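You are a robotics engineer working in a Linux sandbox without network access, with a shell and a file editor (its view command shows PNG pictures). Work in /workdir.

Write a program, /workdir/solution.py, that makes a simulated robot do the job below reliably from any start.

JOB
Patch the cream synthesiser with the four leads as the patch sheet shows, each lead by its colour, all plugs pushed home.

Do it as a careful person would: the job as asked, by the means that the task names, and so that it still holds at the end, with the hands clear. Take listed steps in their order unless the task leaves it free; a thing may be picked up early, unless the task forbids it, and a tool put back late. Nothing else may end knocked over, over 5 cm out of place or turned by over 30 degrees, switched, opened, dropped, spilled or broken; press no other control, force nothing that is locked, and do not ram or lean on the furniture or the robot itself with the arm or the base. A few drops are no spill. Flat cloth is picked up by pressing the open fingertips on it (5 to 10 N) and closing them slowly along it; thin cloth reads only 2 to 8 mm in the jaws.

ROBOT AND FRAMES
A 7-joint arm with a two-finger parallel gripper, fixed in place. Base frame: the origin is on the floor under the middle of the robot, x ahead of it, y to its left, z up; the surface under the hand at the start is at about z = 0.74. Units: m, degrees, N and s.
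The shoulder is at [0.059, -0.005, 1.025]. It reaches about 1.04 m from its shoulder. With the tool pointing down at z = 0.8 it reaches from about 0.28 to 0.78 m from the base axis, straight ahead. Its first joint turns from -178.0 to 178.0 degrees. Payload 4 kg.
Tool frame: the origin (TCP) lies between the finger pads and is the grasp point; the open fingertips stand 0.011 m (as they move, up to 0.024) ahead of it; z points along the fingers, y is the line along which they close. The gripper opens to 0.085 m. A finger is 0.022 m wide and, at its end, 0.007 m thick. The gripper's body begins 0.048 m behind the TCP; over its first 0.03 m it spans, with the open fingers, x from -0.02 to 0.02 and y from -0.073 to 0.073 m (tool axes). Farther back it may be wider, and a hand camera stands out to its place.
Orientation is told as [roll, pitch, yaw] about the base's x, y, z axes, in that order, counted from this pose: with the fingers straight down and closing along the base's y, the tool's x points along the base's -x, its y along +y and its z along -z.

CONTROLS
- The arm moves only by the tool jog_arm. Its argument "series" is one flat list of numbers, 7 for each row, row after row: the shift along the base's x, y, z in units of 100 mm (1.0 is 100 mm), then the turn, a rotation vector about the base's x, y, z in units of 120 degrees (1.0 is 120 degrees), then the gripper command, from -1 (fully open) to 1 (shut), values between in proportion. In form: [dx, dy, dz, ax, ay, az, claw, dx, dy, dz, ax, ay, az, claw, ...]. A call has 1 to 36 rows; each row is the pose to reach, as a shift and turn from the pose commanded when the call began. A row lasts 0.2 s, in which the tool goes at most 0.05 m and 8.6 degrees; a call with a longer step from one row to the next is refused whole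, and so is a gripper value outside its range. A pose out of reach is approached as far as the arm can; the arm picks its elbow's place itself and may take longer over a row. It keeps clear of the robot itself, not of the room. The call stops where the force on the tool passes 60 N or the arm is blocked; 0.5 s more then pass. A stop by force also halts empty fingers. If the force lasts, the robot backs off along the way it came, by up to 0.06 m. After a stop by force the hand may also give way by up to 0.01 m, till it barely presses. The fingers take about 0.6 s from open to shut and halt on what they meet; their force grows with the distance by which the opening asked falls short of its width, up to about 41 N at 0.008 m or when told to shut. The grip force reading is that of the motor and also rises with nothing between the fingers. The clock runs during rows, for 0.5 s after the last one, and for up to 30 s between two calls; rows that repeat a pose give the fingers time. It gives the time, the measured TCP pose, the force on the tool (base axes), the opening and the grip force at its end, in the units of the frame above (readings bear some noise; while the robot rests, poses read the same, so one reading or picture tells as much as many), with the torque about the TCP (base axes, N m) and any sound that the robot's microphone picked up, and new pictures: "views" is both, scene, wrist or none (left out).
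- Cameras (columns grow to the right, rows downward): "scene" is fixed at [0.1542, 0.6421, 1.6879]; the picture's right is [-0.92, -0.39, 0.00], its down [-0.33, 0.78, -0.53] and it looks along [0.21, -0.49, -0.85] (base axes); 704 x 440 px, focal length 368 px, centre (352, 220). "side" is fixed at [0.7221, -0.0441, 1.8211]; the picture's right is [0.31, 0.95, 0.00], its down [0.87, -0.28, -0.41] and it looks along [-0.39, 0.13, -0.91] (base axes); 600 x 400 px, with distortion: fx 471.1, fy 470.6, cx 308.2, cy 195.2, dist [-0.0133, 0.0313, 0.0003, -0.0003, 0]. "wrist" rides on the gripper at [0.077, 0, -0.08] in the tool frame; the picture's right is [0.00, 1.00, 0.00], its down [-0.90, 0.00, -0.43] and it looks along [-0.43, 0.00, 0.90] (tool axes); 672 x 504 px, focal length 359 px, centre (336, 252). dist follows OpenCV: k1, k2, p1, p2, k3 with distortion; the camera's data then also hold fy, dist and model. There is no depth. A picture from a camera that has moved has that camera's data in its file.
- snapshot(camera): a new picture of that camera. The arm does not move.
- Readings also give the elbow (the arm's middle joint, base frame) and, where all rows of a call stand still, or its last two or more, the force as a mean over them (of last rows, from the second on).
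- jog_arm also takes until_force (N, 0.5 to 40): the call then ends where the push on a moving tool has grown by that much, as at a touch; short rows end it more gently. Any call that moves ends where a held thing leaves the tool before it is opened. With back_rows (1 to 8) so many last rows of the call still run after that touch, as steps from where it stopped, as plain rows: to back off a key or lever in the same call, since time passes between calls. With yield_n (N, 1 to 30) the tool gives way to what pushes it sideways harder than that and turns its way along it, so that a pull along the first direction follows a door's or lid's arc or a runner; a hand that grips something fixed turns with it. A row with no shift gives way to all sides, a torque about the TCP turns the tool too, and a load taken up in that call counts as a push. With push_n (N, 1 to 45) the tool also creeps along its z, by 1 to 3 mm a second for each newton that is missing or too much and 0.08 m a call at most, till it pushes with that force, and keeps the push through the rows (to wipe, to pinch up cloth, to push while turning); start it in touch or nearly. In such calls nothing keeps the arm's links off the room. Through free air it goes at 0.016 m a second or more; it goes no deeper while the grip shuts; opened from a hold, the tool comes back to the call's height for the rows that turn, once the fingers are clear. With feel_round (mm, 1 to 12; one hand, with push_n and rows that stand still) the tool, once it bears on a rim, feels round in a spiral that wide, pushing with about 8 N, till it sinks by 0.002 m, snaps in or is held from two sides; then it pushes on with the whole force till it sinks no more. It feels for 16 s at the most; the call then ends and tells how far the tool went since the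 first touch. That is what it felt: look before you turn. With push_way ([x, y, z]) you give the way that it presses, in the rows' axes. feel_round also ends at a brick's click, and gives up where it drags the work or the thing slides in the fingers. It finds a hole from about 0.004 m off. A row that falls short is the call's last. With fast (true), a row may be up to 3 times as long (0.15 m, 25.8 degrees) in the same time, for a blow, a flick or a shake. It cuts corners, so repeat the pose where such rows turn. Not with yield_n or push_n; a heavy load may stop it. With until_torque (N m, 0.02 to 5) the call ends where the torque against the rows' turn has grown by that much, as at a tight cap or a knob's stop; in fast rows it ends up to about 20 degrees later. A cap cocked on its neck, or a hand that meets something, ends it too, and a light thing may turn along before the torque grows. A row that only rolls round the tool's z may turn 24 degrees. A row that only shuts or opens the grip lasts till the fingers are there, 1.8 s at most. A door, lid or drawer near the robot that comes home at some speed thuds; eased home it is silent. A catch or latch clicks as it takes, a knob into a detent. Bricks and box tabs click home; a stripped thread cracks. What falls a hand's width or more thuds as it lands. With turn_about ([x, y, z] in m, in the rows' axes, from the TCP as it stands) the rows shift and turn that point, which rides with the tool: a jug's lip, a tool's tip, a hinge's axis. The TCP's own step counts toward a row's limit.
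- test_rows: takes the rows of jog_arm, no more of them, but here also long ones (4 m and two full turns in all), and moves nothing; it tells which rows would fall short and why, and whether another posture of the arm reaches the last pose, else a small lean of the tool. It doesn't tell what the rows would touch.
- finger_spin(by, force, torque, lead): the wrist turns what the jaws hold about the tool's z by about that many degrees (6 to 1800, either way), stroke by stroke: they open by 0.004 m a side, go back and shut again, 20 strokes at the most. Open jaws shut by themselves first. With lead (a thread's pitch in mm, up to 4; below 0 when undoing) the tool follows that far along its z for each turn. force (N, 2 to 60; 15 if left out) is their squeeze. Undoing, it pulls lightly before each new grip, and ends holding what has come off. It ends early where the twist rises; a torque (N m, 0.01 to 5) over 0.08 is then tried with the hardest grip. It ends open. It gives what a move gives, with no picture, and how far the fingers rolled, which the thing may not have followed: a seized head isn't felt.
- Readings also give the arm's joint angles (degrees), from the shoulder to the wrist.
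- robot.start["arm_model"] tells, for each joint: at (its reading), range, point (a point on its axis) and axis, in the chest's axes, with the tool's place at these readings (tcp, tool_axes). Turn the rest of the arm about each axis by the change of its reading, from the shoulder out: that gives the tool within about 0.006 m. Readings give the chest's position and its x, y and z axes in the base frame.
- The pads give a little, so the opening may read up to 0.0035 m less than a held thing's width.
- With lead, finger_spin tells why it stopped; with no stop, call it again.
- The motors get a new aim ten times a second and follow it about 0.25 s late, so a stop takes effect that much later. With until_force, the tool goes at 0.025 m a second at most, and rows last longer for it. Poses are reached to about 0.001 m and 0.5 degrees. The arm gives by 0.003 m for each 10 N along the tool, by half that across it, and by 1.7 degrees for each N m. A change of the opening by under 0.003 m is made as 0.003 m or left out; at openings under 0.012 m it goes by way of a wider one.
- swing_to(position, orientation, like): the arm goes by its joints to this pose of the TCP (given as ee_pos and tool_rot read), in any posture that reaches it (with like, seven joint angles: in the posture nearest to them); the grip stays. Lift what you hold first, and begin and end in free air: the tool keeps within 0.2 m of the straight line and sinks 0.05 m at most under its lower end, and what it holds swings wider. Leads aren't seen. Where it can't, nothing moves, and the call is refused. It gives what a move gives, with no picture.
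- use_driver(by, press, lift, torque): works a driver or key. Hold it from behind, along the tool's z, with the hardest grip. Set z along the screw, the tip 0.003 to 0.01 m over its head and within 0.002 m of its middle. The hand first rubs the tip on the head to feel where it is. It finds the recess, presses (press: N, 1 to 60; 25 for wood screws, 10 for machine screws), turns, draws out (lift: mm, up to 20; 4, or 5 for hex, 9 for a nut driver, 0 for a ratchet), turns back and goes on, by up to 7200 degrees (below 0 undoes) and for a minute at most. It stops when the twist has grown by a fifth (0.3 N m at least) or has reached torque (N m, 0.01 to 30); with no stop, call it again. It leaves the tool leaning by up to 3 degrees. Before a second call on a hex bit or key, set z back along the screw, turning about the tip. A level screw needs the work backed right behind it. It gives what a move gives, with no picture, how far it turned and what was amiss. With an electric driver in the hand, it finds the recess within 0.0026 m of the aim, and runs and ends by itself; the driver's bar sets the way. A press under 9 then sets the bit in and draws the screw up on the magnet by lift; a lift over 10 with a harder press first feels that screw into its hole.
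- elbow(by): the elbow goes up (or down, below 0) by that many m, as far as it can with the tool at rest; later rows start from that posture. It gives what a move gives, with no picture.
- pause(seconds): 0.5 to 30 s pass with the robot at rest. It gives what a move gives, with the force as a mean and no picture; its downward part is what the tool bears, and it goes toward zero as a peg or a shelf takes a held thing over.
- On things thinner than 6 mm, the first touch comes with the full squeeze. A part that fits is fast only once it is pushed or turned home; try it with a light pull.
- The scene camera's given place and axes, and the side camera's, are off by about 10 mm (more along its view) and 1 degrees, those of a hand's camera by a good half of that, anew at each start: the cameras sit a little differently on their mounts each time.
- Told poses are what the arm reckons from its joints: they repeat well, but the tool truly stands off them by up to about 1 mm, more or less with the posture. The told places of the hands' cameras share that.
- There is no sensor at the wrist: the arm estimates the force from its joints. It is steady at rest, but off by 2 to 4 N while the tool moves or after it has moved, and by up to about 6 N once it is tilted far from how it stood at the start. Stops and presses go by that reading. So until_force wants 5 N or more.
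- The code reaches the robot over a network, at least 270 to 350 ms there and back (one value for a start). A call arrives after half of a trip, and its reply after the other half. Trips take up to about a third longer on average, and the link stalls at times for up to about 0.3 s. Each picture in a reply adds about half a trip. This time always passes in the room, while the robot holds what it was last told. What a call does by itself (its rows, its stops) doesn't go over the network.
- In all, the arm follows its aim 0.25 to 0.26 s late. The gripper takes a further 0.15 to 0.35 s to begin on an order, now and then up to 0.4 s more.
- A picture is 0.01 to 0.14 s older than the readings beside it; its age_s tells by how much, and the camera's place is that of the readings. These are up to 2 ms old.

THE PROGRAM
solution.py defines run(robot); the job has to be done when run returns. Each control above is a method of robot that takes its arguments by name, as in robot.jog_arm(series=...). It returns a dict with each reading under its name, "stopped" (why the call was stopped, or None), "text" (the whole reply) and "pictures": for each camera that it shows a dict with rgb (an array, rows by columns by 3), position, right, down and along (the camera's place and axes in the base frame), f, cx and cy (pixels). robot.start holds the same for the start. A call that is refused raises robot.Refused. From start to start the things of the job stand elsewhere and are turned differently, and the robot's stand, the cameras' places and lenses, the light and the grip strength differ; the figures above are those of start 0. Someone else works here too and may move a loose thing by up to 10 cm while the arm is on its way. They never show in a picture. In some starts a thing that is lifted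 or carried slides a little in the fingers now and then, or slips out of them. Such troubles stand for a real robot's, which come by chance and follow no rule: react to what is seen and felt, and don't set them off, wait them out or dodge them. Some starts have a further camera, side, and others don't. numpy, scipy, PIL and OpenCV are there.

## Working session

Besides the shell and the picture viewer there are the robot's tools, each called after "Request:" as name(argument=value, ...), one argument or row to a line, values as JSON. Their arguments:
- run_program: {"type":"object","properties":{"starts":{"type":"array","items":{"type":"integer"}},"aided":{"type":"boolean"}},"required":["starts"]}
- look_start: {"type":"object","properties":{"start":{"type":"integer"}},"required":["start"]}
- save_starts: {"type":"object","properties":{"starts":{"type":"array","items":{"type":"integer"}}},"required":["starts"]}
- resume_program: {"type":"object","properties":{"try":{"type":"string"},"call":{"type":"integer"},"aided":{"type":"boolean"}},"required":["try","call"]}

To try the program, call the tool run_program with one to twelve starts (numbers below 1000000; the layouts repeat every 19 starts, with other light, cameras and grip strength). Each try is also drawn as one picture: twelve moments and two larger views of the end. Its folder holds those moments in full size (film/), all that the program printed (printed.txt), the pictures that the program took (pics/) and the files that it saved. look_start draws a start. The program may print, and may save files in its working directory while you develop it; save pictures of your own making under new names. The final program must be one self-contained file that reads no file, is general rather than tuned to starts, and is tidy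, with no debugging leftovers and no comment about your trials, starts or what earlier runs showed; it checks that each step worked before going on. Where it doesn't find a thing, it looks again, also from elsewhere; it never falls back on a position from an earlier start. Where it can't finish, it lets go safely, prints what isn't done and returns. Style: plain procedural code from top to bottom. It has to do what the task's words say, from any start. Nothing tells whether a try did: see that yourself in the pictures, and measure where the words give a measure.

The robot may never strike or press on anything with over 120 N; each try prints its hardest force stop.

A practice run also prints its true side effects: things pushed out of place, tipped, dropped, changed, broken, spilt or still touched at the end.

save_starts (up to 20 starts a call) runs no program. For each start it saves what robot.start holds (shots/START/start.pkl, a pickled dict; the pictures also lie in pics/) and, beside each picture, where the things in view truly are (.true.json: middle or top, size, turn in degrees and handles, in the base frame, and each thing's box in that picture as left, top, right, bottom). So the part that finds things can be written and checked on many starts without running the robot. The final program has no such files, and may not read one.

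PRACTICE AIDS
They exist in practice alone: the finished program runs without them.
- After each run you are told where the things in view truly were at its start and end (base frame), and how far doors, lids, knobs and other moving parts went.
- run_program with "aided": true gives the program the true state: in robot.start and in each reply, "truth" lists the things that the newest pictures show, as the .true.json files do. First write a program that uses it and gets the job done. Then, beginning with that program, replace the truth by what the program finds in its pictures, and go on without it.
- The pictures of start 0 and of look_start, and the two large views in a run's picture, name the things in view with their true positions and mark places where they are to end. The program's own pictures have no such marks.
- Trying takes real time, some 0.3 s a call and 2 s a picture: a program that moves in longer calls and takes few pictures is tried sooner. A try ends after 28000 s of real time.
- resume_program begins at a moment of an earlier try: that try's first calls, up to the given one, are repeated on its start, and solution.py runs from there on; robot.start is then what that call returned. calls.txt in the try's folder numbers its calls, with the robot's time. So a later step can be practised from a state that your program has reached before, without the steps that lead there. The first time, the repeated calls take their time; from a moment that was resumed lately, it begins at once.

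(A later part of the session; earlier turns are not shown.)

View /workdir/v/a.png

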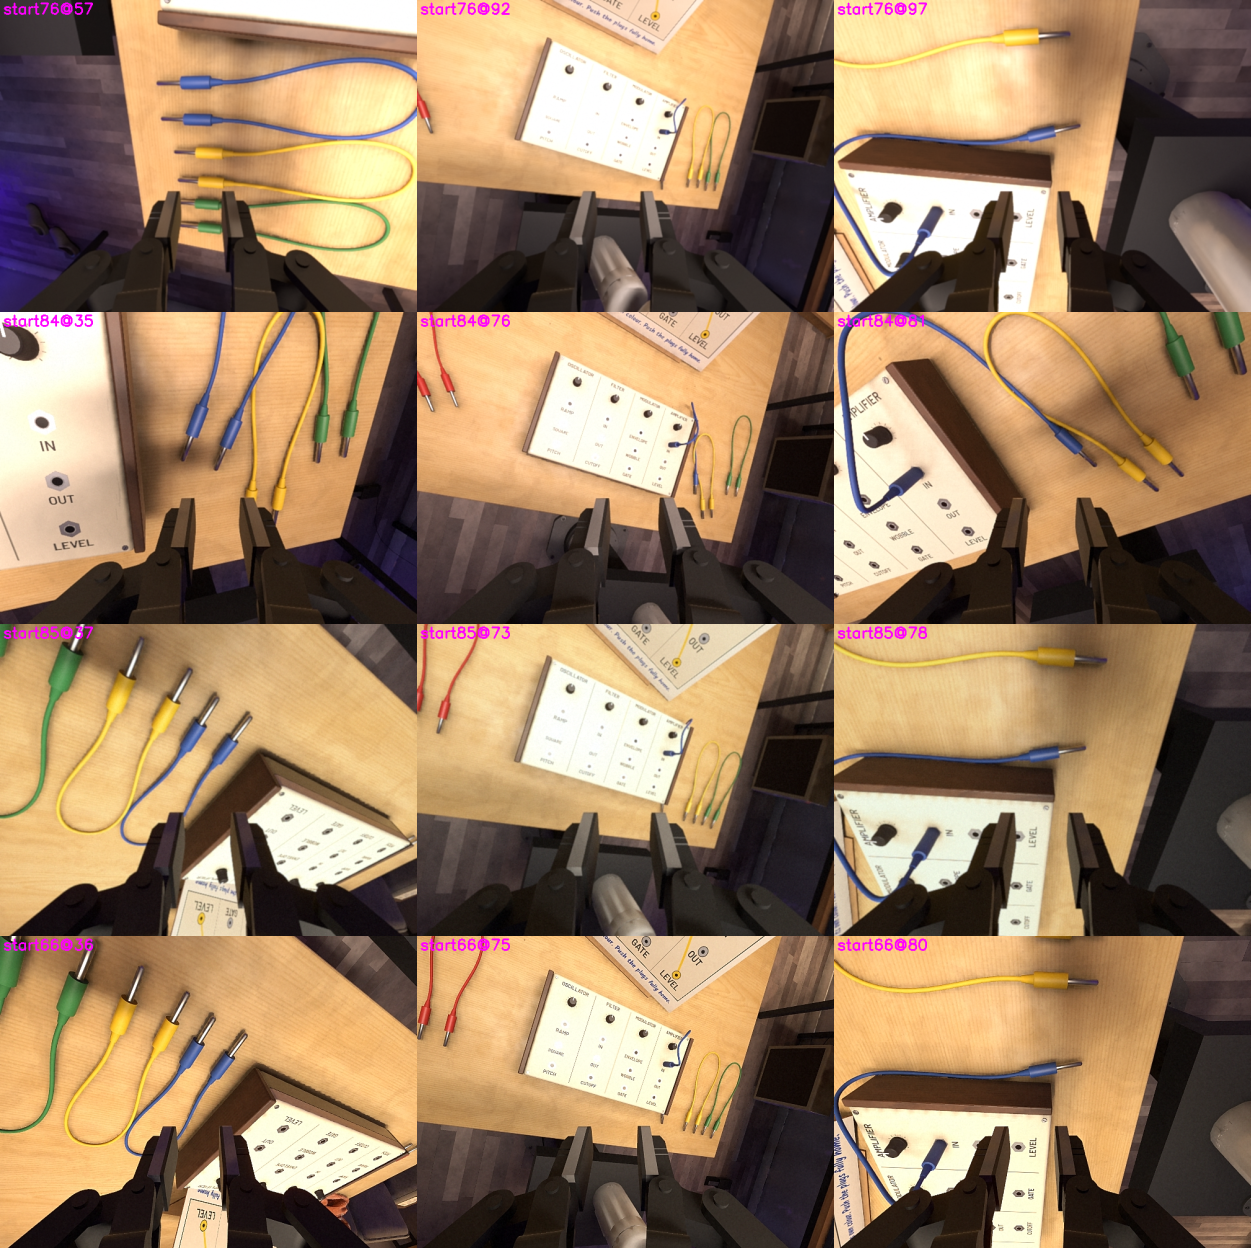

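```bash
cd /workdir; ls; wc -l src/*; cat build.sh; cat tidy.py
```

```text
az.py
base.py
build.sh
c1.py
dev.py
e1.py
e10.py
e11.py
e12.py
e2.py
e3.py
e30.py
e4.py
e40.py
e41.py
e42.py
e5.py
e6.py
e7.py
e8.py
e9.py
ed.py
fin.py
g1.py
holdbench.pkl
keep_011.py
kin.py
kn.py
mkres.py
mont.py
o1.txt
o2.txt
pics
runs
shots
solution.py
sp.py
src
src_011
src_016
src_017
src_018
src_029
src_033
src_037
src_old
src_peel
start0
sy.py
t1.py
t10.py
t11.py
t12.py
t12a.py
t13.py
t14.py
t15.py
t16.py
t17.py
t18.py
t19.py
t2.py
t20.py
t21.py
t22.py
t23.py
t24.py
t25.py
t26.py
t3.py
t30.py
t31.py
t32.py
t33.py
t34.py
t35.py
t36.py
t37.py
t38.py
t39.py
t4.py
t40.py
t41.py
t42.py
t43.py
t44.py
t45.py
t46.py
t47.py
t48.py
t49.py
t5.py
t50.py
t51.py
t52.py
t53.py
t54.py
t55.py
t56.py
t57.py
t58.py
t59.py
t6.py
t7.py
t8.py
t9.py
tidy.py
tr.sh
v
x.py
x0.npy
x_data.py
  113 src/a_head.py
   51 src/b_cam.py
  159 src/c_synth.py
   78 src/d_arm.py
  113 src/e_room.py
  188 src/f_move.py
   52 src/g_sheet.py
  302 src/h_plug.py
  197 src/i_survey.py
  266 src/j_plan.py
  429 src/k_act.py
  101 src/l_main.py
   42 src/z_debug.py
 2091 total
cd /workdir && cat src/[a-z]_*.py > solution.py && python3 -c "import ast;ast.parse(open('solution.py').read())" && wc -l solution.py
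import glob,re,ast
src=''.join(open(f).read() for f in sorted(glob.glob('/workdir/src/[a-y]_*.py')))
out='\n'.join(l for l in src.split('\n') if not re.match(r'\s*trace\(',l) and not l.endswith('# DEBUG'))
t=ast.parse(out)
assert not re.search(r'\btrace\(|DEBUG|traceback|pickle|open\(',out.replace('_open(',''))
open('/workdir/solution.py','w').write(out)
print(len(out.split('\n')),'lines; longest',max(map(len,out.split('\n'))))
import builtins
top={n.name for n in t.body if isinstance(n,ast.FunctionDef)}|{x.id for n in t.body if isinstance(n,ast.Assign) for x in ast.walk(n) if isinstance(x,ast.Name)}|{a.asname or a.name for n in t.body if isinstance(n,(ast.Import,ast.ImportFrom)) for a in n.names}
for f in t.body:
    if isinstance(f,ast.FunctionDef):
        st={n.id for n in ast.walk(f) if isinstance(n,ast.Name) and isinstance(n.ctx,ast.Store)}|{n.arg for n in ast.walk(f) if isinstance(n,ast.arg)}|{n.name for n in ast.walk(f) if isinstance(n,(ast.FunctionDef,ast.ExceptHandler)) and n is not f}
        ld={n.id for n in ast.walk(f) if isinstance(n,ast.Name) and isinstance(n.ctx,ast.Load)}
        if st-ld-{'_'}: print('unused in',f.name,st-ld-{'_'})
        if ld-st-top-set(dir(builtins)): print('undefined in',f.name,ld-st-top-set(dir(builtins)))
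```

```bash
cd /workdir; cat t55.py; echo -------; cat t56.py; echo -------; cat t57.py; echo ------; cat t54.py
```

```text
exec(open('dev.py').read())
cases=pickle.load(open('/tmp/insp.pkl','rb'))
def print_offsets(pic, radius=0.06):
    n=4
    image=panel_print([pic], n*PRINT_STEP)
    grid=level_grid(np.zeros(3),*SYNTH_HALF,PRINT_STEP)[...,:2]
    flat=(abs(grid[...,0])<0.168)&(abs(grid[...,1])<0.1)
    for place,r in [(SOCKETS[s],0.013) for s in W.seated]+[(k,0.022) for k in KNOBS]:
        flat&=np.linalg.norm(grid-place,axis=2)>r
    out={}
    for s in W.seated:
        w=(W.print*flat*np.exp(-((grid-SOCKETS[s])**2).sum(2)/(2*radius**2))).astype(np.float32)
        score=cv2.matchTemplate(image,w,cv2.TM_CCORR); at=peak(score)
        out[s]=(None if at is None else (at-n)*PRINT_STEP, score.max()/(w*W.print).sum())
    return out
def height2(pics,offs,s,lat=0.00025):
    shifts=np.stack(np.meshgrid(*[np.r_[-1,0,1]*lat]*2,np.r_[-0.002:0.008:0.00025]),-1).reshape(-1,3)
    tips,axes=socket_point(s)+shifts+(NUT-PIN)*UP,np.tile(-UP,(len(shifts),1))
    moved=[dict(p,position=p['position']-(synth_point(*o[s][0])-W.synth[:3]),unhidden=unhidden(p)) for p,o in zip(pics,offs) if o[s][0] is not None and o[s][1]>0.15]
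    if not moved: return np.nan,0,0
    score=edge_score(moved,tips,axes,0.7,PIN)
    return shifts[score.argmax(),2],score.max(),len(moved)
if __name__=='__main__':
    A=[];B=[]
    for name,pics,st in cases:
        vars(W).update(st); offs=[print_offsets(p) for p in pics]
        old=[standing_height(pics,s)[0]*1000 for s in W.seated]; new=[height2(pics,offs,s) for s in W.seated]
        A+=old; B+=[h[0]*1000 for h in new]
        print(name,len(pics),' '.join('%d%d:%.1f/%.2f(%d)'%(*s,o,h[0]*1000,h[2]) for s,o,h in zip(W.seated,old,new)) if name[-2:] in('75','78') or max(h[0] for h in new)>0.0006 else '')
    print(np.mean(A),np.std(A),np.nanmean(B),np.nanstd(B),np.unique(np.round(B,2),return_counts=True))
-------
exec(open('t55.py').read().split("if __name__")[0])
H=np.r_[-0.006:0.05:0.00025]; ANG=np.radians(np.r_[-40:41:10])
def unwrap(p,s,o):
    base=socket_point(s)+synth_point(*o)-W.synth[:3]+NUT*UP
    t=unit((camera_pose(p)[0]-base)*[1,1,0]); side=np.cross(UP,t)
    r=np.interp(H,[0,0.032],[0.00695,0.0062])[:,None,None]
    pts=base+H[:,None,None]*UP+r*(np.cos(ANG)[:,None]*t+np.sin(ANG)[:,None]*side)
    px=project(p,pts); return sample(p['rgb'].astype(np.float32),px), sample(unhidden(p),px).min()
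D=[]
for name,pics,st in cases:
    vars(W).update(st); offs=[print_offsets(p) for p in pics]
    for s in W.seated:
        U=[]
        for p,o in zip(pics,offs):
            if o[s][0] is not None and o[s][1]>0.15:
                u,ok=unwrap(p,s,o[s][0])
                if ok>0.5: U.append(u)
        D.append((name,s,W.seated[s],U))
pickle.dump(D,open('/tmp/unw.pkl','wb'))
sel=[d for d in D if d[0][-2:] in ('75','78','77')]
im=np.concatenate([np.concatenate(d[3]+[np.zeros((len(H),3,3))],1) for d in sel],1)[::-1]
im=cv2.resize((255*(im[...,::-1]/255)**0.7).astype(np.uint8),None,fx=1.4,fy=3)
for h in (0,0.032): y=int((len(H)-1-(h-H[0])/0.00025)*3); im[y,::3]=(255,0,255)
cv2.imwrite('v/a.png',im); print([(d[0][-2:],d[1]) for d in sel])
-------
exec(open('dev.py').read())
D=pickle.load(open('/tmp/unw.pkl','rb')); H=np.r_[-0.006:0.05:0.00025]
def est(U,mode):
    tot=[]
    for u in U:
        g=np.log(u.mean(2)+10)
        k=9
        lo,hi=g-np.roll(g,k,0),g-np.roll(g,-k,0)
        if mode==0: r=np.minimum(lo,hi)
        elif mode==1: r=(lo+hi)/2
        elif mode==2: r=np.roll(g,-4,0)-np.roll(g,4,0)
        elif mode==3: r=np.minimum(lo,hi)/2+(lo+hi)/4
        r=np.tanh(r/0.5)
        tot.append(r.mean(1))
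    t=np.mean(tot,0); w=(H>0.029)&(H<0.04)
    return (H[w][t[w].argmax()]-0.032)*1000,t[w].max()
for mode in range(4):
    E=[(est(d[3],mode),d[0][-2:],d[1],d[2],len(d[3])) for d in D if d[3]]
    h=np.array([e[0][0] for e in E]); med=np.median(h)
    print(mode,len(E),'med',med,dict(zip(*[k.tolist() for k in np.unique((h-med).round(2),return_counts=True)])),'minq',np.sort([e[0][1] for e in E])[:4].round(2))
    print('   ',[(e[1],e[2],e[3][0],round(float(e[0][0]-med),2),round(float(e[0][1]),2),e[4]) for e in E if abs(e[0][0]-med)>0.6 or (e[1],e[2]) in(('75',(1,0)),('78',(2,0)))][:14])
------
exec(open('dev.py').read())
import gzip
cases=[]
for d in sorted(glob.glob('runs/029_*')+glob.glob('runs/033_*')+glob.glob('runs/037_*')):
    T=[l.split() for l in open(d+'/trace.txt') if ' inspect ' in l]
    S=pickle.load(gzip.open(sorted(glob.glob(d+'/W*.pkl.gz'))[0])); P=runpics(d)
    for t in T[-1:]:
        n,k=int(t[0]),int(t[3]); ns=[m for m in sorted(P) if m<=n][-k:]
        pics=[getpic(P[m]) for m in ns]; st=P[ns[-1]]['W']
        later=[m for m in sorted(P) if m>n]
        if later: st=dict(st,synth=P[later[0]]['W']['synth'])
        cases.append((d[5:],pics,dict(st,print=S['print'],arm=S['arm'])))
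pickle.dump(cases,open('/tmp/insp.pkl','wb')); print(len(cases))
```

```bash
cd /workdir; cat src/i_survey*; cat src/l_main*
```

```text
# ---------------------------------------------------------------- looking round

def map_table(pic):
    """From a picture of the whole table: where it is bare, and where coloured heaps lie on it."""
    rgb = sample(blur(pic["rgb"], 1) * unhidden(pic)[..., None], project(pic, MAP + W.table * UP))
    u, v = synth_uv(MAP)
    round_synth = (abs(u) < 0.24) & (abs(v) < 0.16)
    off_wood, light = np.linalg.norm(chroma(rgb) - W.wood, axis=-1), rgb[..., 0]
    wood = (off_wood < 0.18) & (light > 0.62 * np.median(light[round_synth & (off_wood < 0.1)]))
    wood = widen(1 - widen(1 - wood.astype(np.uint8), 0.004), 0.004)
    W.bare = 1 - widen(1 - widen(wood, 0.016), 0.016)
    heap = (off_wood > 0.25) & (np.linalg.norm(chroma(rgb), axis=-1) > 0.5) & (W.bare == 0) & ~round_synth
    W.clutter = 0.09 * widen(1 - widen(1 - heap.astype(np.uint8), 0.016), 0.024)


def map_cables(pics):
    """Note where leads lie on the table or the panel, as far as all the pictures show it."""
    points = MAP + (support(MAP) + 0.002)[..., None] * UP
    pixels = [project(pic, points) for pic in pics]
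    shown = np.min([sample(unhidden(pic), at) for pic, at in zip(pics, pixels)], 0) > 0.5
    for colour in COLOURS:
        marks = [(sample(colour_map(pic, colour), at) > 0.6).astype(np.uint8) for pic, at in zip(pics, pixels)]
        agreed = np.max(marks, 0) & np.min([widen(mark, 0.002) for mark in marks], 0)
        W.cables[colour][shown] = agreed[shown]


def overview(place=(0.54, 0.13)):
    return look_at(np.r_[place, W.table], 0.63, [slanted(np.pi, 6)], np.radians([0, -20, 20]))


def close_views(place, distance=0.25):
    """Two pictures of a place from different sides."""
    directions = [slanted(azimuth, 20) for azimuth in np.radians(np.r_[0:360:45])] + [-UP]
    first = look_at(place, distance, directions)
    if first is None:
        return []
    sight = unit(place - np.array(first["position"]))
    second = look_at(place, distance, [d for d in directions + [slanted(a, 35) for a in np.r_[0:6.2:0.785]]
                                       if d @ sight < np.cos(np.radians(26))])
    return [first] if second is None else [first, second]


def map_courses(pics):
    """Note where the leads that stand in the panel run, in the synthesiser's frame, and where their loose ends are."""
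    for colour in set(W.seated.values()):
        traces = [trace_cable(pics, colour, anchor, UP, CABLE_LENGTH) for anchor in anchors(colour)]
        points = np.concatenate([course[sure.min(0) > 0.15] for course, sure in traces])
        W.courses[colour] = (*synth_uv(points), points[:, 2] - W.synth[2])
        if len(traces) == 1 and len(pics) == 3 and traces[0][1].min(0)[-10:].mean() > 0.4:
            W.last_seen[colour] = traces[0][0][-1]


def look_over():
    """Look at the whole panel from three sides, to see where it stands and how high the leads reach."""
    update_room()
    target, tops, pics = synth_point(0, 0.01, 0.04), W.synth[3] + np.radians([90, 70, 110, -90, -70, -110]), []
    bearing = np.arctan2(target[1], target[0])
    for side in (-1, 0, 1) if W.p[1] < W.synth[1] else (1, 0, -1):
        for azimuth, distance in ((85, 0.48), (110, 0.45), (110, 0.38)):
            azimuths = bearing + np.radians((side * azimuth or 180) + np.array([-10, 10]))
            slants = (22, 27) if side else (26, 33)
            pic = look_at(target, distance, [slanted(a, slant) for a in azimuths for slant in slants], tops)
            if pic is not None:
                pics.append(pic)
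                break
    if pics:
        follow_synth(pics)
    if len(pics) >= 2:
        map_courses(pics)
    W.views = pics
    update_room()
    trace('wires', len(pics), {c: round(float(v[2].max(initial=0)), 3) for c, v in W.courses.items()})


def likely_places(colour):
    """Places to look for a lead's plugs: where they were last, then what wider looks suggest, then all over."""
    if colour in W.last_seen:
        yield W.last_seen[colour]
    for centre in ((0.54, 0.13), (0.5, -0.1), (0.5, 0.4)):
        pic = overview(centre)
        for pixel in [] if pic is None else thick_spots(pic, colour)[:3]:
            place = on_level(pic, pixel, W.table + BARREL_RADIUS)
            if support(on_level(pic, pixel, W.synth[2])) > W.table:
                place = on_level(pic, pixel, W.synth[2] + BARREL_RADIUS)
            if W.room.fixed[cell(place)] < W.synth[2] + 0.05 and np.linalg.norm(place[:2]) < 0.9:
                yield place
    for u, v in ((0.27, 0), (0, -0.15), (-0.27, 0), (0, 0.12), (0.45, 0), (-0.45, 0)):
        yield synth_point(u, v, -0.04)


def survey(colour):
    """Find the loose plugs of a lead and what lies round them. Gives the plugs of that lead."""
    for place in likely_places(colour):
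        for _ in range(2):
            update_room()
            pics = close_views(place)
            if pics and follow_synth(pics):
                update_room()
            plugs = find_plugs(pics, colour) if pics else []
            if not plugs:
                break
            place = np.mean([p.middle for p in plugs if np.linalg.norm(p.middle - plugs[0].middle) < 0.1], 0)
            if all(sample(unhidden(pic), project(pic, plugs[0].tip - np.c_[[0.02, 0.08]] * plugs[0].axis)[None]).min()
                   for pic in pics):
                break
        if plugs:
            W.last_seen[colour] = place
            W.loose = plugs + [p for other in COLOURS if other != colour and free_sockets(other)
                               for p in find_plugs(pics, other)]
            map_cables(pics)
            return plugs
    return []


def feel_panel():
    """Touch the panel between its sockets with the shut fingers, which gives its height and the table's."""
    set_fingers(0.0)
    R = np.array([turn(yaw * UP) @ TOOL_DOWN for yaw in np.radians(np.r_[0:360:30])])
    q = postures(np.tile(synth_point(0, -0.02, 0.024 + 0.04), (len(R), 1)), R)[1]
    if len(q) and travel(q[np.argmin(strain(q) + effort(q, W.q))]):
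        felt = touch_down(0.025, step=0.005) or touch_down(0.03)
        if felt and abs(W.p[2] - 0.024 - W.synth[2]) < 0.012:
            W.synth[2] = W.p[2] - 0.024
            W.table = W.synth[2] - SYNTH_HEIGHT
        jog(0.1 * UP)
    set_fingers(OPENING)


def locate_synth():
    """Find the synthesiser from high above. Gives the picture, or None."""
    for centre in ((0.54, 0.13), (0.5, -0.05), (0.5, 0.3), (0.62, 0.13)):
        pic = overview(centre)
        fit, pose = (0, None) if pic is None else search_synth(pic)
        if fit > 0.4:
            W.synth = pose
            return pic
    return None


def measure_synth():
    """Look at the holes from all round, to measure the synthesiser's place and the camera's mount."""
    pics, W.mount = [], np.zeros(6)
    rounds = ([(0, 20, 0.26), (70, 40, 0.2), (140, 15, 0.24), (0, 42, 0.18), (-70, 40, 0.2), (-140, 15, 0.24)],
              [(35, 25, 0.22), (105, 25, 0.28), (-35, 25, 0.22), (-105, 25, 0.28)])
    for views in rounds:
        for azimuth, slant, distance in views:
            side = W.synth[3] + np.radians(90 + azimuth)
            pic = look_at(synth_point(0, -0.02), distance, [slanted(side, slant)], side + np.radians([0, -15, 15]))
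            pics += [] if pic is None else [pic]
        if pics and calibrate(pics):
            W.print = panel_print(pics, 0)
            return True
    return False


def inspect():
    """Look at the standing plugs from low down. Forgets those that are gone, and gives those that stand proud."""
    pics = []
    for slants, distance in (((45, 52), 0.33), ((35, 40), 0.3)):
        for u, side in ((0.04, -30), (0, -90), (-0.04, -150), (-0.04, 170), (0.04, 10)) if len(pics) < 3 else ():
            directions = [slanted(W.synth[3] + np.radians(side + k), slant) for k in (-15, 0, 15) for slant in slants]
            pic = look_at(synth_point(u, -0.02, 0.02), distance, directions)
            pics += [] if pic is None else [pic]
    if not pics:
        return list(W.unsnapped)
    follow_synth(pics)
    trace('inspect', len(pics), [(s, *np.round(standing_height(pics, s), 4)) for s in W.seated])
    proud = []
    for socket, colour in list(W.seated.items()):
        height, fit = standing_height(pics, socket)
        del W.seated[socket]
        if fit < 0.48 and sum(socket in find_holes(pic, 0.002, 0.003) for pic in pics) >= min(2, len(pics)):
            continue
        W.seated[socket] = colour
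        if fit > 0.48 and height > 0.0035 or socket in W.unsnapped and (fit < 0.48 or height > 0.0015):
            proud.append(socket)
    return proud


def find_patch():
    """Look at the sheet till it has been read."""
    target = synth_point(0, 0.28, 0.07)
    for aside, distance in ((0, 0.48), (0, 0.45), (0.15, 0.5), (-0.15, 0.5), (0, 0.38)):
        front = W.synth[3] - np.pi / 2
        pic = look_at(target + aside * heading(W.synth[3]), distance, [slanted(front, slant) for slant in (26, 32)],
                      front + np.radians([180, 160, 200]))
        if pic is not None:
            pose = search_sheet(pic)
            patch = read_sheet(pic, pose)
            if patch:
                W.sheet, W.patch = pose, patch
                return True
            if np.linalg.norm(pose[:3] - target) < 0.25:
                target = pose[:3]
    return False


# ---------------------------------------------------------------- the job

def begin(robot):
    W.robot, W.snapped, W.tugged, W.opening = robot, False, False, OPENING
    W.table, W.mount, W.synth, W.sheet, W.hold, W.lay = 0.74, np.zeros(6), None, None, None, []
    W.seated, W.unsnapped, W.courses, W.last_seen, W.loose, W.tried = {}, set(), {}, {}, [], []
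    W.trapped, W.views = [], []
    W.moves = {colour: 0 for colour in COLOURS}
    W.cables = {colour: np.zeros(MAP.shape[:2], np.uint8) for colour in COLOURS}
    W.clutter = np.where(MAP[..., 0] > 0.62, 0.28, 0.08)
    read_arm(robot.start)
    note(robot.start)
    update_room()
    glide(np.r_[W.p[:2], max(W.p[2], 1.1)])


def get_to_know_the_table():
    """Find the synthesiser, read the sheet and map the table. Gives what went wrong, or None."""
    whole = locate_synth()
    if whole is None:
        return "the synthesiser wasn't found"
    W.wood = wood_colour(whole)
    if not find_patch():
        return "the patch sheet couldn't be read"
    for _ in range(3):
        map_table(whole)
        update_room()
        feel_panel()
        measured = W.synth if measure_synth() else None
        whole = locate_synth() or whole
        if measured is not None and apart(W.synth, measured) < 0.015:
            break
    else:
        return "the synthesiser's sockets couldn't be measured"
    W.synth = measured
    map_table(whole)
    map_cables([whole])
    for colour in COLOURS:
        spots = [on_level(whole, pixel, W.table) for pixel in thick_spots(whole, colour)]
        spots = [spot for spot in spots if W.bare[cell(spot)]][:2]
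        if spots:
            W.last_seen[colour] = np.mean([s for s in spots if np.linalg.norm(s - spots[0]) < 0.1], 0)
    trace('known', W.synth, W.mount, W.patch, W.last_seen)
    return None


def crowded(plug):
    """Whether a lead that is still to be patched lies close by a plug of another."""
    return any(widen(W.cables[c], 0.03)[cell(plug.middle)] for c in COLOURS if c != plug.colour and free_sockets(c))


def patch_lead(colour, patient):
    """Work on a lead till both its plugs are in, or nothing more can be done for it now.

    With patience, a plug that is hard to get at waits for the leads beside it to be taken away.
    """
    for _ in range(6):
        if not free_sockets(colour):
            return
        plugs = survey(colour)
        trace('survey', colour, [(p.middle, p.axis.round(2), round(p.quality, 2)) for p in plugs])
        plan = plan_next(plugs) or anchors(colour) and plan_fishing(colour)
        if not plan or patient and plan.cost > 4.5 and crowded(plan.plug):
            trace('NOPLAN', plan and plan.cost)
            return
        trace('plan', plan.cost, plan.grip.kind, plan.grip.opening, plan.there is not None, plan.socket, np.degrees(plan.q).round())
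        carry_out(plan)
        look_over()


def patch_all():
    """Patch the leads, the nearest first, then check them and do over what is amiss. Gives what is left undone."""
    order = sorted(COLOURS, key=lambda c: off_synth(W.last_seen[c]) if c in W.last_seen else 1.0)
    for lap in range(5):
        for colour in order:
            patch_lead(colour, patient=lap == 0)
        proud = inspect()
        if not proud and len(W.seated) == 2 * len(COLOURS):
            return []
        for socket in proud:
            push_again(socket)
            look_over()
    return ([f"a {colour} plug isn't in its socket" for colour in COLOURS for _ in free_sockets(colour)]
            + [f"a {W.seated[socket]} plug isn't pushed home" for socket in inspect()])


def run(robot):
    begin(robot)
    try:
        trouble = get_to_know_the_table()
        undone = [trouble] if trouble else patch_all()
    except Exception as fault:
        trace('CRASH', traceback.format_exc())
        undone = [f"the work broke off ({fault}) with {len(W.seated)} plugs in, and they weren't checked"]
        if W.opening == 0 and holding():
            set_down()
        let_go()
    overview()
    print("Not done: " + "; ".join(undone) if undone else "All four leads are patched.")
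```

```bash
cd /workdir; cat src/k_act*
```

```text
# ---------------------------------------------------------------- handling a plug

def holding():
    return W.gap > 0.003


def on_barrel():
    return 0.0105 < W.gap < 0.016


def held_tip():
    return W.p + W.R @ W.hold.tip


def tip_to(place, **options):
    return glide(place - W.R @ W.hold.tip, **options)


def approach(p, R=None):
    """Go the last bit of the way to a grip gently. Tells whether nothing was in the way."""
    for force in (7, 10):
        glide(p, R, step=0.002, until_force=force)
        if np.linalg.norm(W.p - p) < 0.002:
            return True
    return False


def look_again(plug):
    """The plug as one more picture shows it, or None if it or the synthesiser has been moved."""
    pic = snapshot()
    plug = refine_plug(plug.pics + [pic], plug)
    shown = sample(unhidden(pic), project(pic, plug.tip - np.c_[np.r_[0:PLUG_LENGTH:0.005]] * plug.axis)[None]).mean()
    fit = plug_score([pic], plug.colour, plug.tip[None], plug.axis[None], 1.6)[0]
    trace('again', fit, shown, plug.quality)
    return None if follow_synth([pic]) or fit < 0.5 * ramp(shown, 0.3, 0.8) - 0.02 else plug


def pick(plan):
    """Grip the planned plug, if it still lies there, and lift it. Tells whether it is held."""
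    update_room(W.loose)
    set_fingers(plan.grip.opening)
    plug = None if not travel(plan.q) else look_again(plan.plug) if plan.plug.quality else plan.plug
    p, R = (k[0] for k in grip_poses([plan.grip], (plug or plan.plug).tip, (plug or plan.plug).axis))
    W.tried.append((p, R))
    if plug is not None:
        if pull(p + 0.016 * plug_frame(plug.axis) @ plan.grip.back, R) and approach(p):
            if plan.grip.on_cable:
                touch_down(0.004)
            W.hold = hold_of(plan.grip, plug.colour)
            W.lay = [*zip(*W.courses.pop(plug.colour, ((), ()))[:2]), synth_uv(plug.middle)]
            set_fingers(0.0)
        else:  # DEBUG
            trace('BLOCKED', W.p - p, W.force, pic=True)
        trace('gripped', W.gap, W.force)
        gripped = W.gap
        pull(W.p + HOVER * UP)
        update_room([other for other in W.loose if other is not plan.plug], plug.colour)
        if W.opening == 0 and (plan.grip.on_cable or holding() and W.gap > gripped - 0.005):
            return True
        set_fingers(OPENING)
    trace('NOPICK', plug is None, W.gap)
    return False


def clear_corner(margin=0.01):
    """A half-patched lead that lies round a corner of the synthesiser would catch under it: lift it out over there."""
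    corners, colour = np.array([(u, v) for u in (-1, 1) for v in (-1, 1)]) * SYNTH_HALF, W.hold.colour
    tail = W.hold.tip - PLUG_LENGTH * W.hold.axis
    hull = cv2.convexHull(np.float32([*W.lay, synth_uv(W.p + W.R @ tail), *(SOCKETS[s] for s in W.patch[colour])]))
    inside = [cv2.pointPolygonTest(hull, tuple(corner), True) for corner in corners]
    if not anchors(colour) or max(inside) < -margin:
        return
    corner = corners[np.argmax(inside)]
    update_room(carried=colour)
    tails = np.array([synth_point(*(corner + out * np.sign(corner)), height)
                      for out in (0.05, 0.03, 0.01) for height in np.r_[0.25:0.07:-0.03]])
    downward = Rotation.align_vectors([-UP], [W.R[:, 2]])[0].as_rotvec()
    for part in (0.0, 0.5, 1.0):  # a hand that leans reaches less far
        R = np.tile(turn(part * downward) @ W.R, (len(tails), 1, 1))
        p = tails - R @ tail
        q, good = inverse(p, R, np.tile(W.q, (len(tails), 1)))
        good &= (slack(colour, tails) > 0.02) & (np.minimum(hand_room(p, R, W.gap), arm_room(q)) > 0.02)
        for k in np.flatnonzero(good & (sinking(W.room.ceiling, p, R) == 0))[:3]:
            if travel(q[k], W.hold) or W.tugged:
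                trace('corner', max(inside), corner, good.sum(), part, W.tugged, W.force)
                return


def set_down():
    """Lower the held plug to what lies under it."""
    W.last_seen[W.hold.colour] = W.p + W.R @ W.hold.middle
    W.last_seen[W.hold.colour][2] = support(W.p)
    lowest = min(held_tip()[2], W.p[2] + (finger_points(W.gap) @ W.R[2]).min())
    if not touch_down(max(lowest - support(W.p) - 0.012, 0.001), force=8, step=0.005):
        touch_down(0.016)
    jog(0.001 * UP)


def let_go():
    set_fingers(OPENING + 0.002)
    pull(W.p + HOVER * UP)


def lean_over(first):
    """With the plug lying between the loosened fingers, lean the hand over and grip anew. Tells whether it holds."""
    axis, middle = unit(W.R @ W.hold.axis * [1, 1, 0]), W.p + W.R @ W.hold.middle
    plug = plug_at(W.hold.colour, np.r_[middle[:2], support(middle) + BARREL_RADIUS], axis)
    tilts = np.linspace(first.kind[0], 55, 2 + (55 - first.kind[0]) // 6)
    p, R = grip_poses([grip(tilt, depth=0.0035) for tilt in tilts], plug.tip, axis)
    W.tried.append((p[-1], R[-1]))
    if abs(middle[2] - plug.middle[2]) > 0.006 or not on_barrel():
        trace('NOLEAN', middle, W.gap)
        return False
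    set_fingers(0.018)
    glide(p[0], R[0], step=0.005, until_force=8)
    if send(p[1:] - W.p, Rotation.from_matrix(R[1:] @ W.R.T).as_rotvec(), until_force=12)["stopped"]:
        trace('LEANSTOP', W.force, W.p - p[-1], pic=True)
        return False
    grips = [grip(tilt, way=0.044) for tilt in (55, 50, 45)]
    for look in range(4):  # the plug may slide along with the fingers as they follow it
        plug = find_slid(snapshot(), plug)
        if plug is None:
            trace('NOSLID')
            return False
        plug = plug_at(plug.colour, np.r_[plug.middle[:2], support(middle) + BARREL_RADIUS], axis)
        p, R = grip_poses(grips, plug.tip, axis)
        free = height_over(W.room.fingers, np.r_[PALM, finger_points(0.018)], p, R) > 0
        k = np.argmax(free + (hand_room(p, R, 0.018) > 0) / 2)
        lag = (p[k] - W.p) @ axis
        trace('slid', (p[k] - W.p) @ plug_frame(axis), free, k)
        if look == 3 or not free[k]:
            break
        if not approach(p[k], R[k]):
            trace('NOFOLLOW', W.force, pic=True)
            return False
        if abs(lag) < 0.007:
            lag /= 2
            break
    if not -0.022 < lag < 0.016:
        trace('LAG', lag)
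        return False
    W.hold = hold_of(grip(np.degrees(np.arcsin(W.R[:, 2] @ axis)), way=0.044 + lag), plug.colour)
    set_fingers(0.0)
    trace('leant', W.gap, W.force, lag)
    return on_barrel() and pull(W.p + HOVER * UP)


def see_hold():
    """Measure anew how the plug sits in the hand. Gives the picture, or None if the hold is unknown."""
    pic = snapshot()
    hold = measure_hold(pic, W.hold) if holding() else None
    if hold is None:
        return None
    if W.hold.quality and np.linalg.norm(hold.tip - W.hold.tip) < 0.002 and hold.axis @ W.hold.axis > 0.998:
        W.hold = plug_at(hold.colour, (hold.middle + W.hold.middle) / 2, unit(hold.axis + W.hold.axis), hold.quality)
    elif hold.quality > 0.6 or W.hold.quality < 0.55:  # a cable across the plug can mislead a poor fit
        W.hold = hold
    return pic


def carry_over(socket, patient=True):
    """Take the held plug to stand over a socket. Tells whether it got there.

    With patience, a lead that tugs is lifted out over the nearest corner and brought in once more from another side.
    """
    update_room([plug for plug in W.loose if plug.colour != W.hold.colour], W.hold.colour)
    for _, q in rate_pluggings(W.hold, socket, W.q)[:4]:
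        if not holding() or travel(q, W.hold):
            return holding()
        if W.tugged:
            W.trapped.append((socket, forward(q[None])[1][0, :, 2]))
            if patient:
                clear_corner(margin=1.0)
            return patient and carry_over(socket, patient=False)
    return False


def refind_socket(pic, socket):
    """The socket's place as this picture shows it, or None if the holes aren't where they were."""
    holes = find_holes(pic, 0.004, 0.003)
    trace('holes', len(holes), socket in holes)
    if not holes:
        return None
    offsets = np.array([0 * UP] + [on_level(pic, pixel, W.synth[2] + NUT) - NUT * UP - socket_point(s)
                                   for s, pixel in holes.items()])
    weights = np.array([3.0] + [1 / (0.03 + np.linalg.norm(socket_point(s) - socket_point(socket))) for s in holes])
    agreed = np.linalg.norm(offsets[:, None] - offsets, axis=2) < 0.001
    weights *= agreed[np.argmax(agreed @ weights * (agreed.sum(1) > 1))]  # a hole that nothing confirms may be half hidden
    trace('offset', np.average(offsets, 0, weights**2), (weights > 0).sum())
    return socket_point(socket) + np.average(offsets, 0, weights**2)


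def aim(socket):
    """Bring the held plug upright over its socket, looking after each move. Gives the socket's place, or None.

    If the synthesiser has moved, the lead may have caught and towed it, so it isn't followed far.
    """
    moves = 0
    for k in range(8):
        before, pic = W.synth, see_hold()
        if pic is not None and follow_synth([pic]) and apart(W.synth, before) > 0.007:
            moves += 1
            if moves == 2:
                clear_corner(margin=1.0)
            if moves < 3 and carry_over(socket):
                continue
            return None
        target = None if pic is None else refind_socket(pic, socket)
        if target is None:
            return None
        lean = Rotation.align_vectors([-UP], [W.R @ W.hold.axis])[0]
        R, off = lean.as_matrix() @ W.R, held_tip() - target
        trace('aim', off, np.degrees(lean.magnitude()))
        if lean.magnitude() > np.radians(6):
            if not carry_over(socket):
                return None
        elif np.hypot(*off[:2]) > max(0.0015, 0.0006 * k) or off[2] > 0.02 or lean.magnitude() > np.radians(2):
            pull(target + 0.016 * UP - R @ W.hold.tip, R)
        else:
            return target
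    return None


def enter(target):
    """Lower the plug gently, at the target and then just beside it. Tells whether its pin went into the socket."""
    behind = unit(-W.R[:, 2] * [1, 1, 0])
    for back, side in 0.0018 * np.array([(0, 0), (1, 0), (-1, 0), (0, 1), (0, -1), (2, 0), (-2, 0)]):
        tip_to(target + back * behind + side * np.cross(UP, behind) + 0.005 * UP)
        for force in (7, 10):
            touch_down(held_tip()[2] - target[2] + ENTRY, force=force)
            trace('entered', held_tip() - target, W.force)
            if held_tip()[2] < target[2] - 0.007:
                return holding()
        trace('MISS', pic=True)
        jog(0.005 * UP)
    return False


def make_room(target):
    """If the hand has no room to push the entered plug home as it holds it, grip it anew. Tells whether it is held."""
    home = (target - PIN * UP - W.R @ W.hold.tip)[None], W.R[None]
    if hand_room(*home, OPENING) < -0.001 or height_over(W.room.fingers, finger_points(W.gap), *home) < 0.003:
        set_fingers(OPENING)
        W.hold = hold_of(grip(55), W.hold.colour)
        R = upright(W.hold, np.arctan2(-W.R[1, 2], -W.R[0, 2]))
        pull(target - (ENTRY + 0.001) * UP - R @ W.hold.tip, R)
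        set_fingers(0.0)
        trace('REGRIP', W.gap, W.force, pic=True)
    return holding()


def push_home(target, extra):
    """Push the held plug down its socket in small steps, then ease off. Tells whether it snapped home.

    Near home the push may grow by extra newtons over what the way there took.
    """
    home, rest, stiffest = target[2] - PIN - 0.001, W.force[2], 0.0
    W.snapped = False
    jog(min(home + 0.005 - held_tip()[2], 0) * UP, step=0.004, hold=2)
    steps = []  # DEBUG
    for _ in range(14):
        left, force = held_tip()[2] - home, W.force[2] - rest
        steps.append((round(left * 1000, 1), round(force)))  # DEBUG
        stiffest = max(stiffest, force) if left > 0.007 else stiffest
        if W.snapped or left < -0.002 or force > 42 or (left < 0.007 and force > max(stiffest, 12) + extra):
            break
        jog(-0.003 * UP, hold=2)
    if W.snapped:
        jog(-0.002 * UP, hold=2)
    trace('pushed', W.snapped, steps, held_tip() - target, W.force)
    jog(np.clip((W.force[2] - rest) / ARM_STIFFNESS, 0, 0.018) * UP, step=0.005)
    return W.snapped


def standing_hold(way, depth):
    """The hold of a plug that stands upright in the fingers as they lean now, gripped so far from its tip."""
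    return hold_of(grip(np.degrees(np.arcsin(-W.R[2, 2])), way=way, depth=depth), W.hold.colour)


def shift_grip(target, way, depth):
    """Grip the plug that stands a little proud in the socket anew, so far from its tip."""
    set_fingers(OPENING)
    W.hold = standing_hold(way, depth)
    tip_to(target + (0.004 - PIN) * UP, step=0.01)
    set_fingers(0.0)
    if np.hypot(*W.force[:2]) > 8:  # a plug that is pressed sideways jams in its socket
        jog(W.force * [1, 1, 0] / ARM_STIFFNESS)
    trace('shifted', way, W.gap, W.force, pic=True)


def push_by_shoulder(target):
    """Push a standing plug with the fingertips behind its barrel, where they can't slide. Tells whether it snapped."""
    for way in BARREL_END + np.array([0.005, 0.01, 0.016]):
        shift_grip(target, way, 0.007)
        if not on_barrel():
            W.hold = standing_hold(BARREL_END - 0.001, 0.007)
            return holding() and push_home(target, 40)
    return False


def sweep(target, way, stroke):
    """With the held plug's pin, push a lead that lies by the socket along the panel, as far as there is room."""
    tips = target + np.c_[np.r_[-0.014:stroke:0.002]] * way
    p = tips - W.R @ W.hold.tip
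    free = widen(W.room.fingers, 0.01)[cell(tips)] < W.synth[2] + 0.005
    free &= hand_room(p, np.tile(W.R, (len(p), 1, 1)), W.gap) > 0.003
    p = p[np.cumprod(free) > 0]
    trace('sweep', way, len(p))
    if len(p):
        glide(p[0] + 0.012 * UP)
        glide(p[0], step=0.004)
        glide(p[-1], step=0.005, until_force=7)
        trace('swept', W.force, pic=True)
        jog(0.012 * UP)


def stays_home(socket):
    """Whether a plug that has snapped is still down once the fingers are open; a lead under it lifts it again."""
    set_fingers(OPENING)
    height, fit = standing_height([snapshot()], socket)
    trace('stays', height, fit)
    W.snapped = fit < 0.5 or height < 0.0018
    return W.snapped


def come_anew(socket):
    """Lift the held plug high, so that a loop of its lead slides off the pin, and come back from another side."""
    W.trapped.append((socket, W.R[:, 2]))
    lifts = np.c_[np.r_[0:0.27:0.01]] * UP
    tail = held_tip() + PLUG_LENGTH * UP
    pull(W.p + lifts[np.sum(slack(W.hold.colour, tail + lifts[1:]) > 0.04)])
    trace('anew', held_tip() - socket_point(socket), W.force, pic=True)
    carry_over(socket)


def seat(socket):
    """Push the held plug home; while a lead lies under its barrel, pull it out and get that lead out of the way.

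    Tells whether the plug ends in the socket. W.snapped tells whether it is home.
    """
    W.snapped, misses, traps, first = False, 0, 0, np.arctan2(W.R[1, 1], W.R[0, 1])
    while misses < 2:
        target = aim(socket)
        if target is None:
            break
        if not enter(target):
            misses += 1
            tip_to(target + 0.016 * UP)
            continue
        if not make_room(target):
            break
        if push_home(target, 10) or push_by_shoulder(target) and stays_home(socket):
            return True
        trace('TRAPPED', pic=True)
        traps += 1
        shift_grip(target, MIDDLE, 0.0055)
        if traps == 9 or not holding():
            return holding()
        tip_to(target + 0.016 * UP, step=0.005)
        if not see_hold():
            return True
        if traps % 2:
            sweep(target, heading(first + 1.2 * (traps - 1)), 0.035 + 0.004 * traps)
            tip_to(target + 0.016 * UP)
        else:
            come_anew(socket)
    return False


def leave_standing(socket):
    """Open the fingers round a plug that stands in its socket, and draw them off it."""
    W.seated[socket], W.tried = W.hold.colour, []
    W.unsnapped = W.unsnapped - {socket} if W.snapped else W.unsnapped | {socket}
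    set_fingers(OPENING + 0.002)
    jog(-0.04 * W.R[:, 2], step=0.012)


def carry_out(plan):
    """Take the planned plug to a better place, to its socket, or both; if that fails, lay it back."""
    if not pick(plan):
        return
    colour, back = plan.plug.colour, plan.q
    if plan.there is not None:
        p = forward(plan.there[None])[0][0]
        if not plan.grip.on_cable and np.linalg.norm(p - W.p) > 0.08:
            clear_corner()
        arrived = pull(p) if plan.hoist else travel(plan.there, W.hold)
        trace('carried', arrived, W.gap)
        set_down()
        back = plan.there if arrived else back
        if not (arrived and plan.socket and lean_over(plan.grip)):
            W.moves[colour] += 1
            return let_go()
    seen = on_barrel() and see_hold()
    if seen:
        clear_corner()
    if seen and carry_over(plan.socket) and seat(plan.socket):
        leave_standing(plan.socket)
        for other in W.loose:
            if other.colour == colour and other is not plan.plug:
                away = (other.middle - socket_point(plan.socket)) * [1, 1, 0]
                W.last_seen[colour] = other.middle - unit(away) * max(0, np.linalg.norm(away) - 0.32)
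        return
    trace('GIVEUP', W.gap, pic=True)
    if holding():
        travel(back, W.hold)
        set_down()
    let_go()


def push_again(socket):
    """Go to a plug that stands proud in its socket, and push it home."""
    W.hold, target = hold_of(grip(55), W.seated.pop(socket)), socket_point(socket)
    update_room()
    options = rate_pluggings(W.hold, socket, W.q)
    W.seated[socket] = W.hold.colour
    update_room()
    set_fingers(OPENING + 0.002)
    for _, q in options[:4]:
        R = forward(q[None])[1][0]
        p = target + (0.025 - PIN) * UP - R @ W.hold.tip
        back, reached = inverse(p[None] - 0.04 * R[:, 2], R[None], q[None], ease=False)
        if reached[0] and travel(back[0]) and approach(p):
            push_by_shoulder(target)
            W.snapped |= socket not in W.unsnapped
            W.courses.pop(W.hold.colour, None)
            return leave_standing(socket)
```

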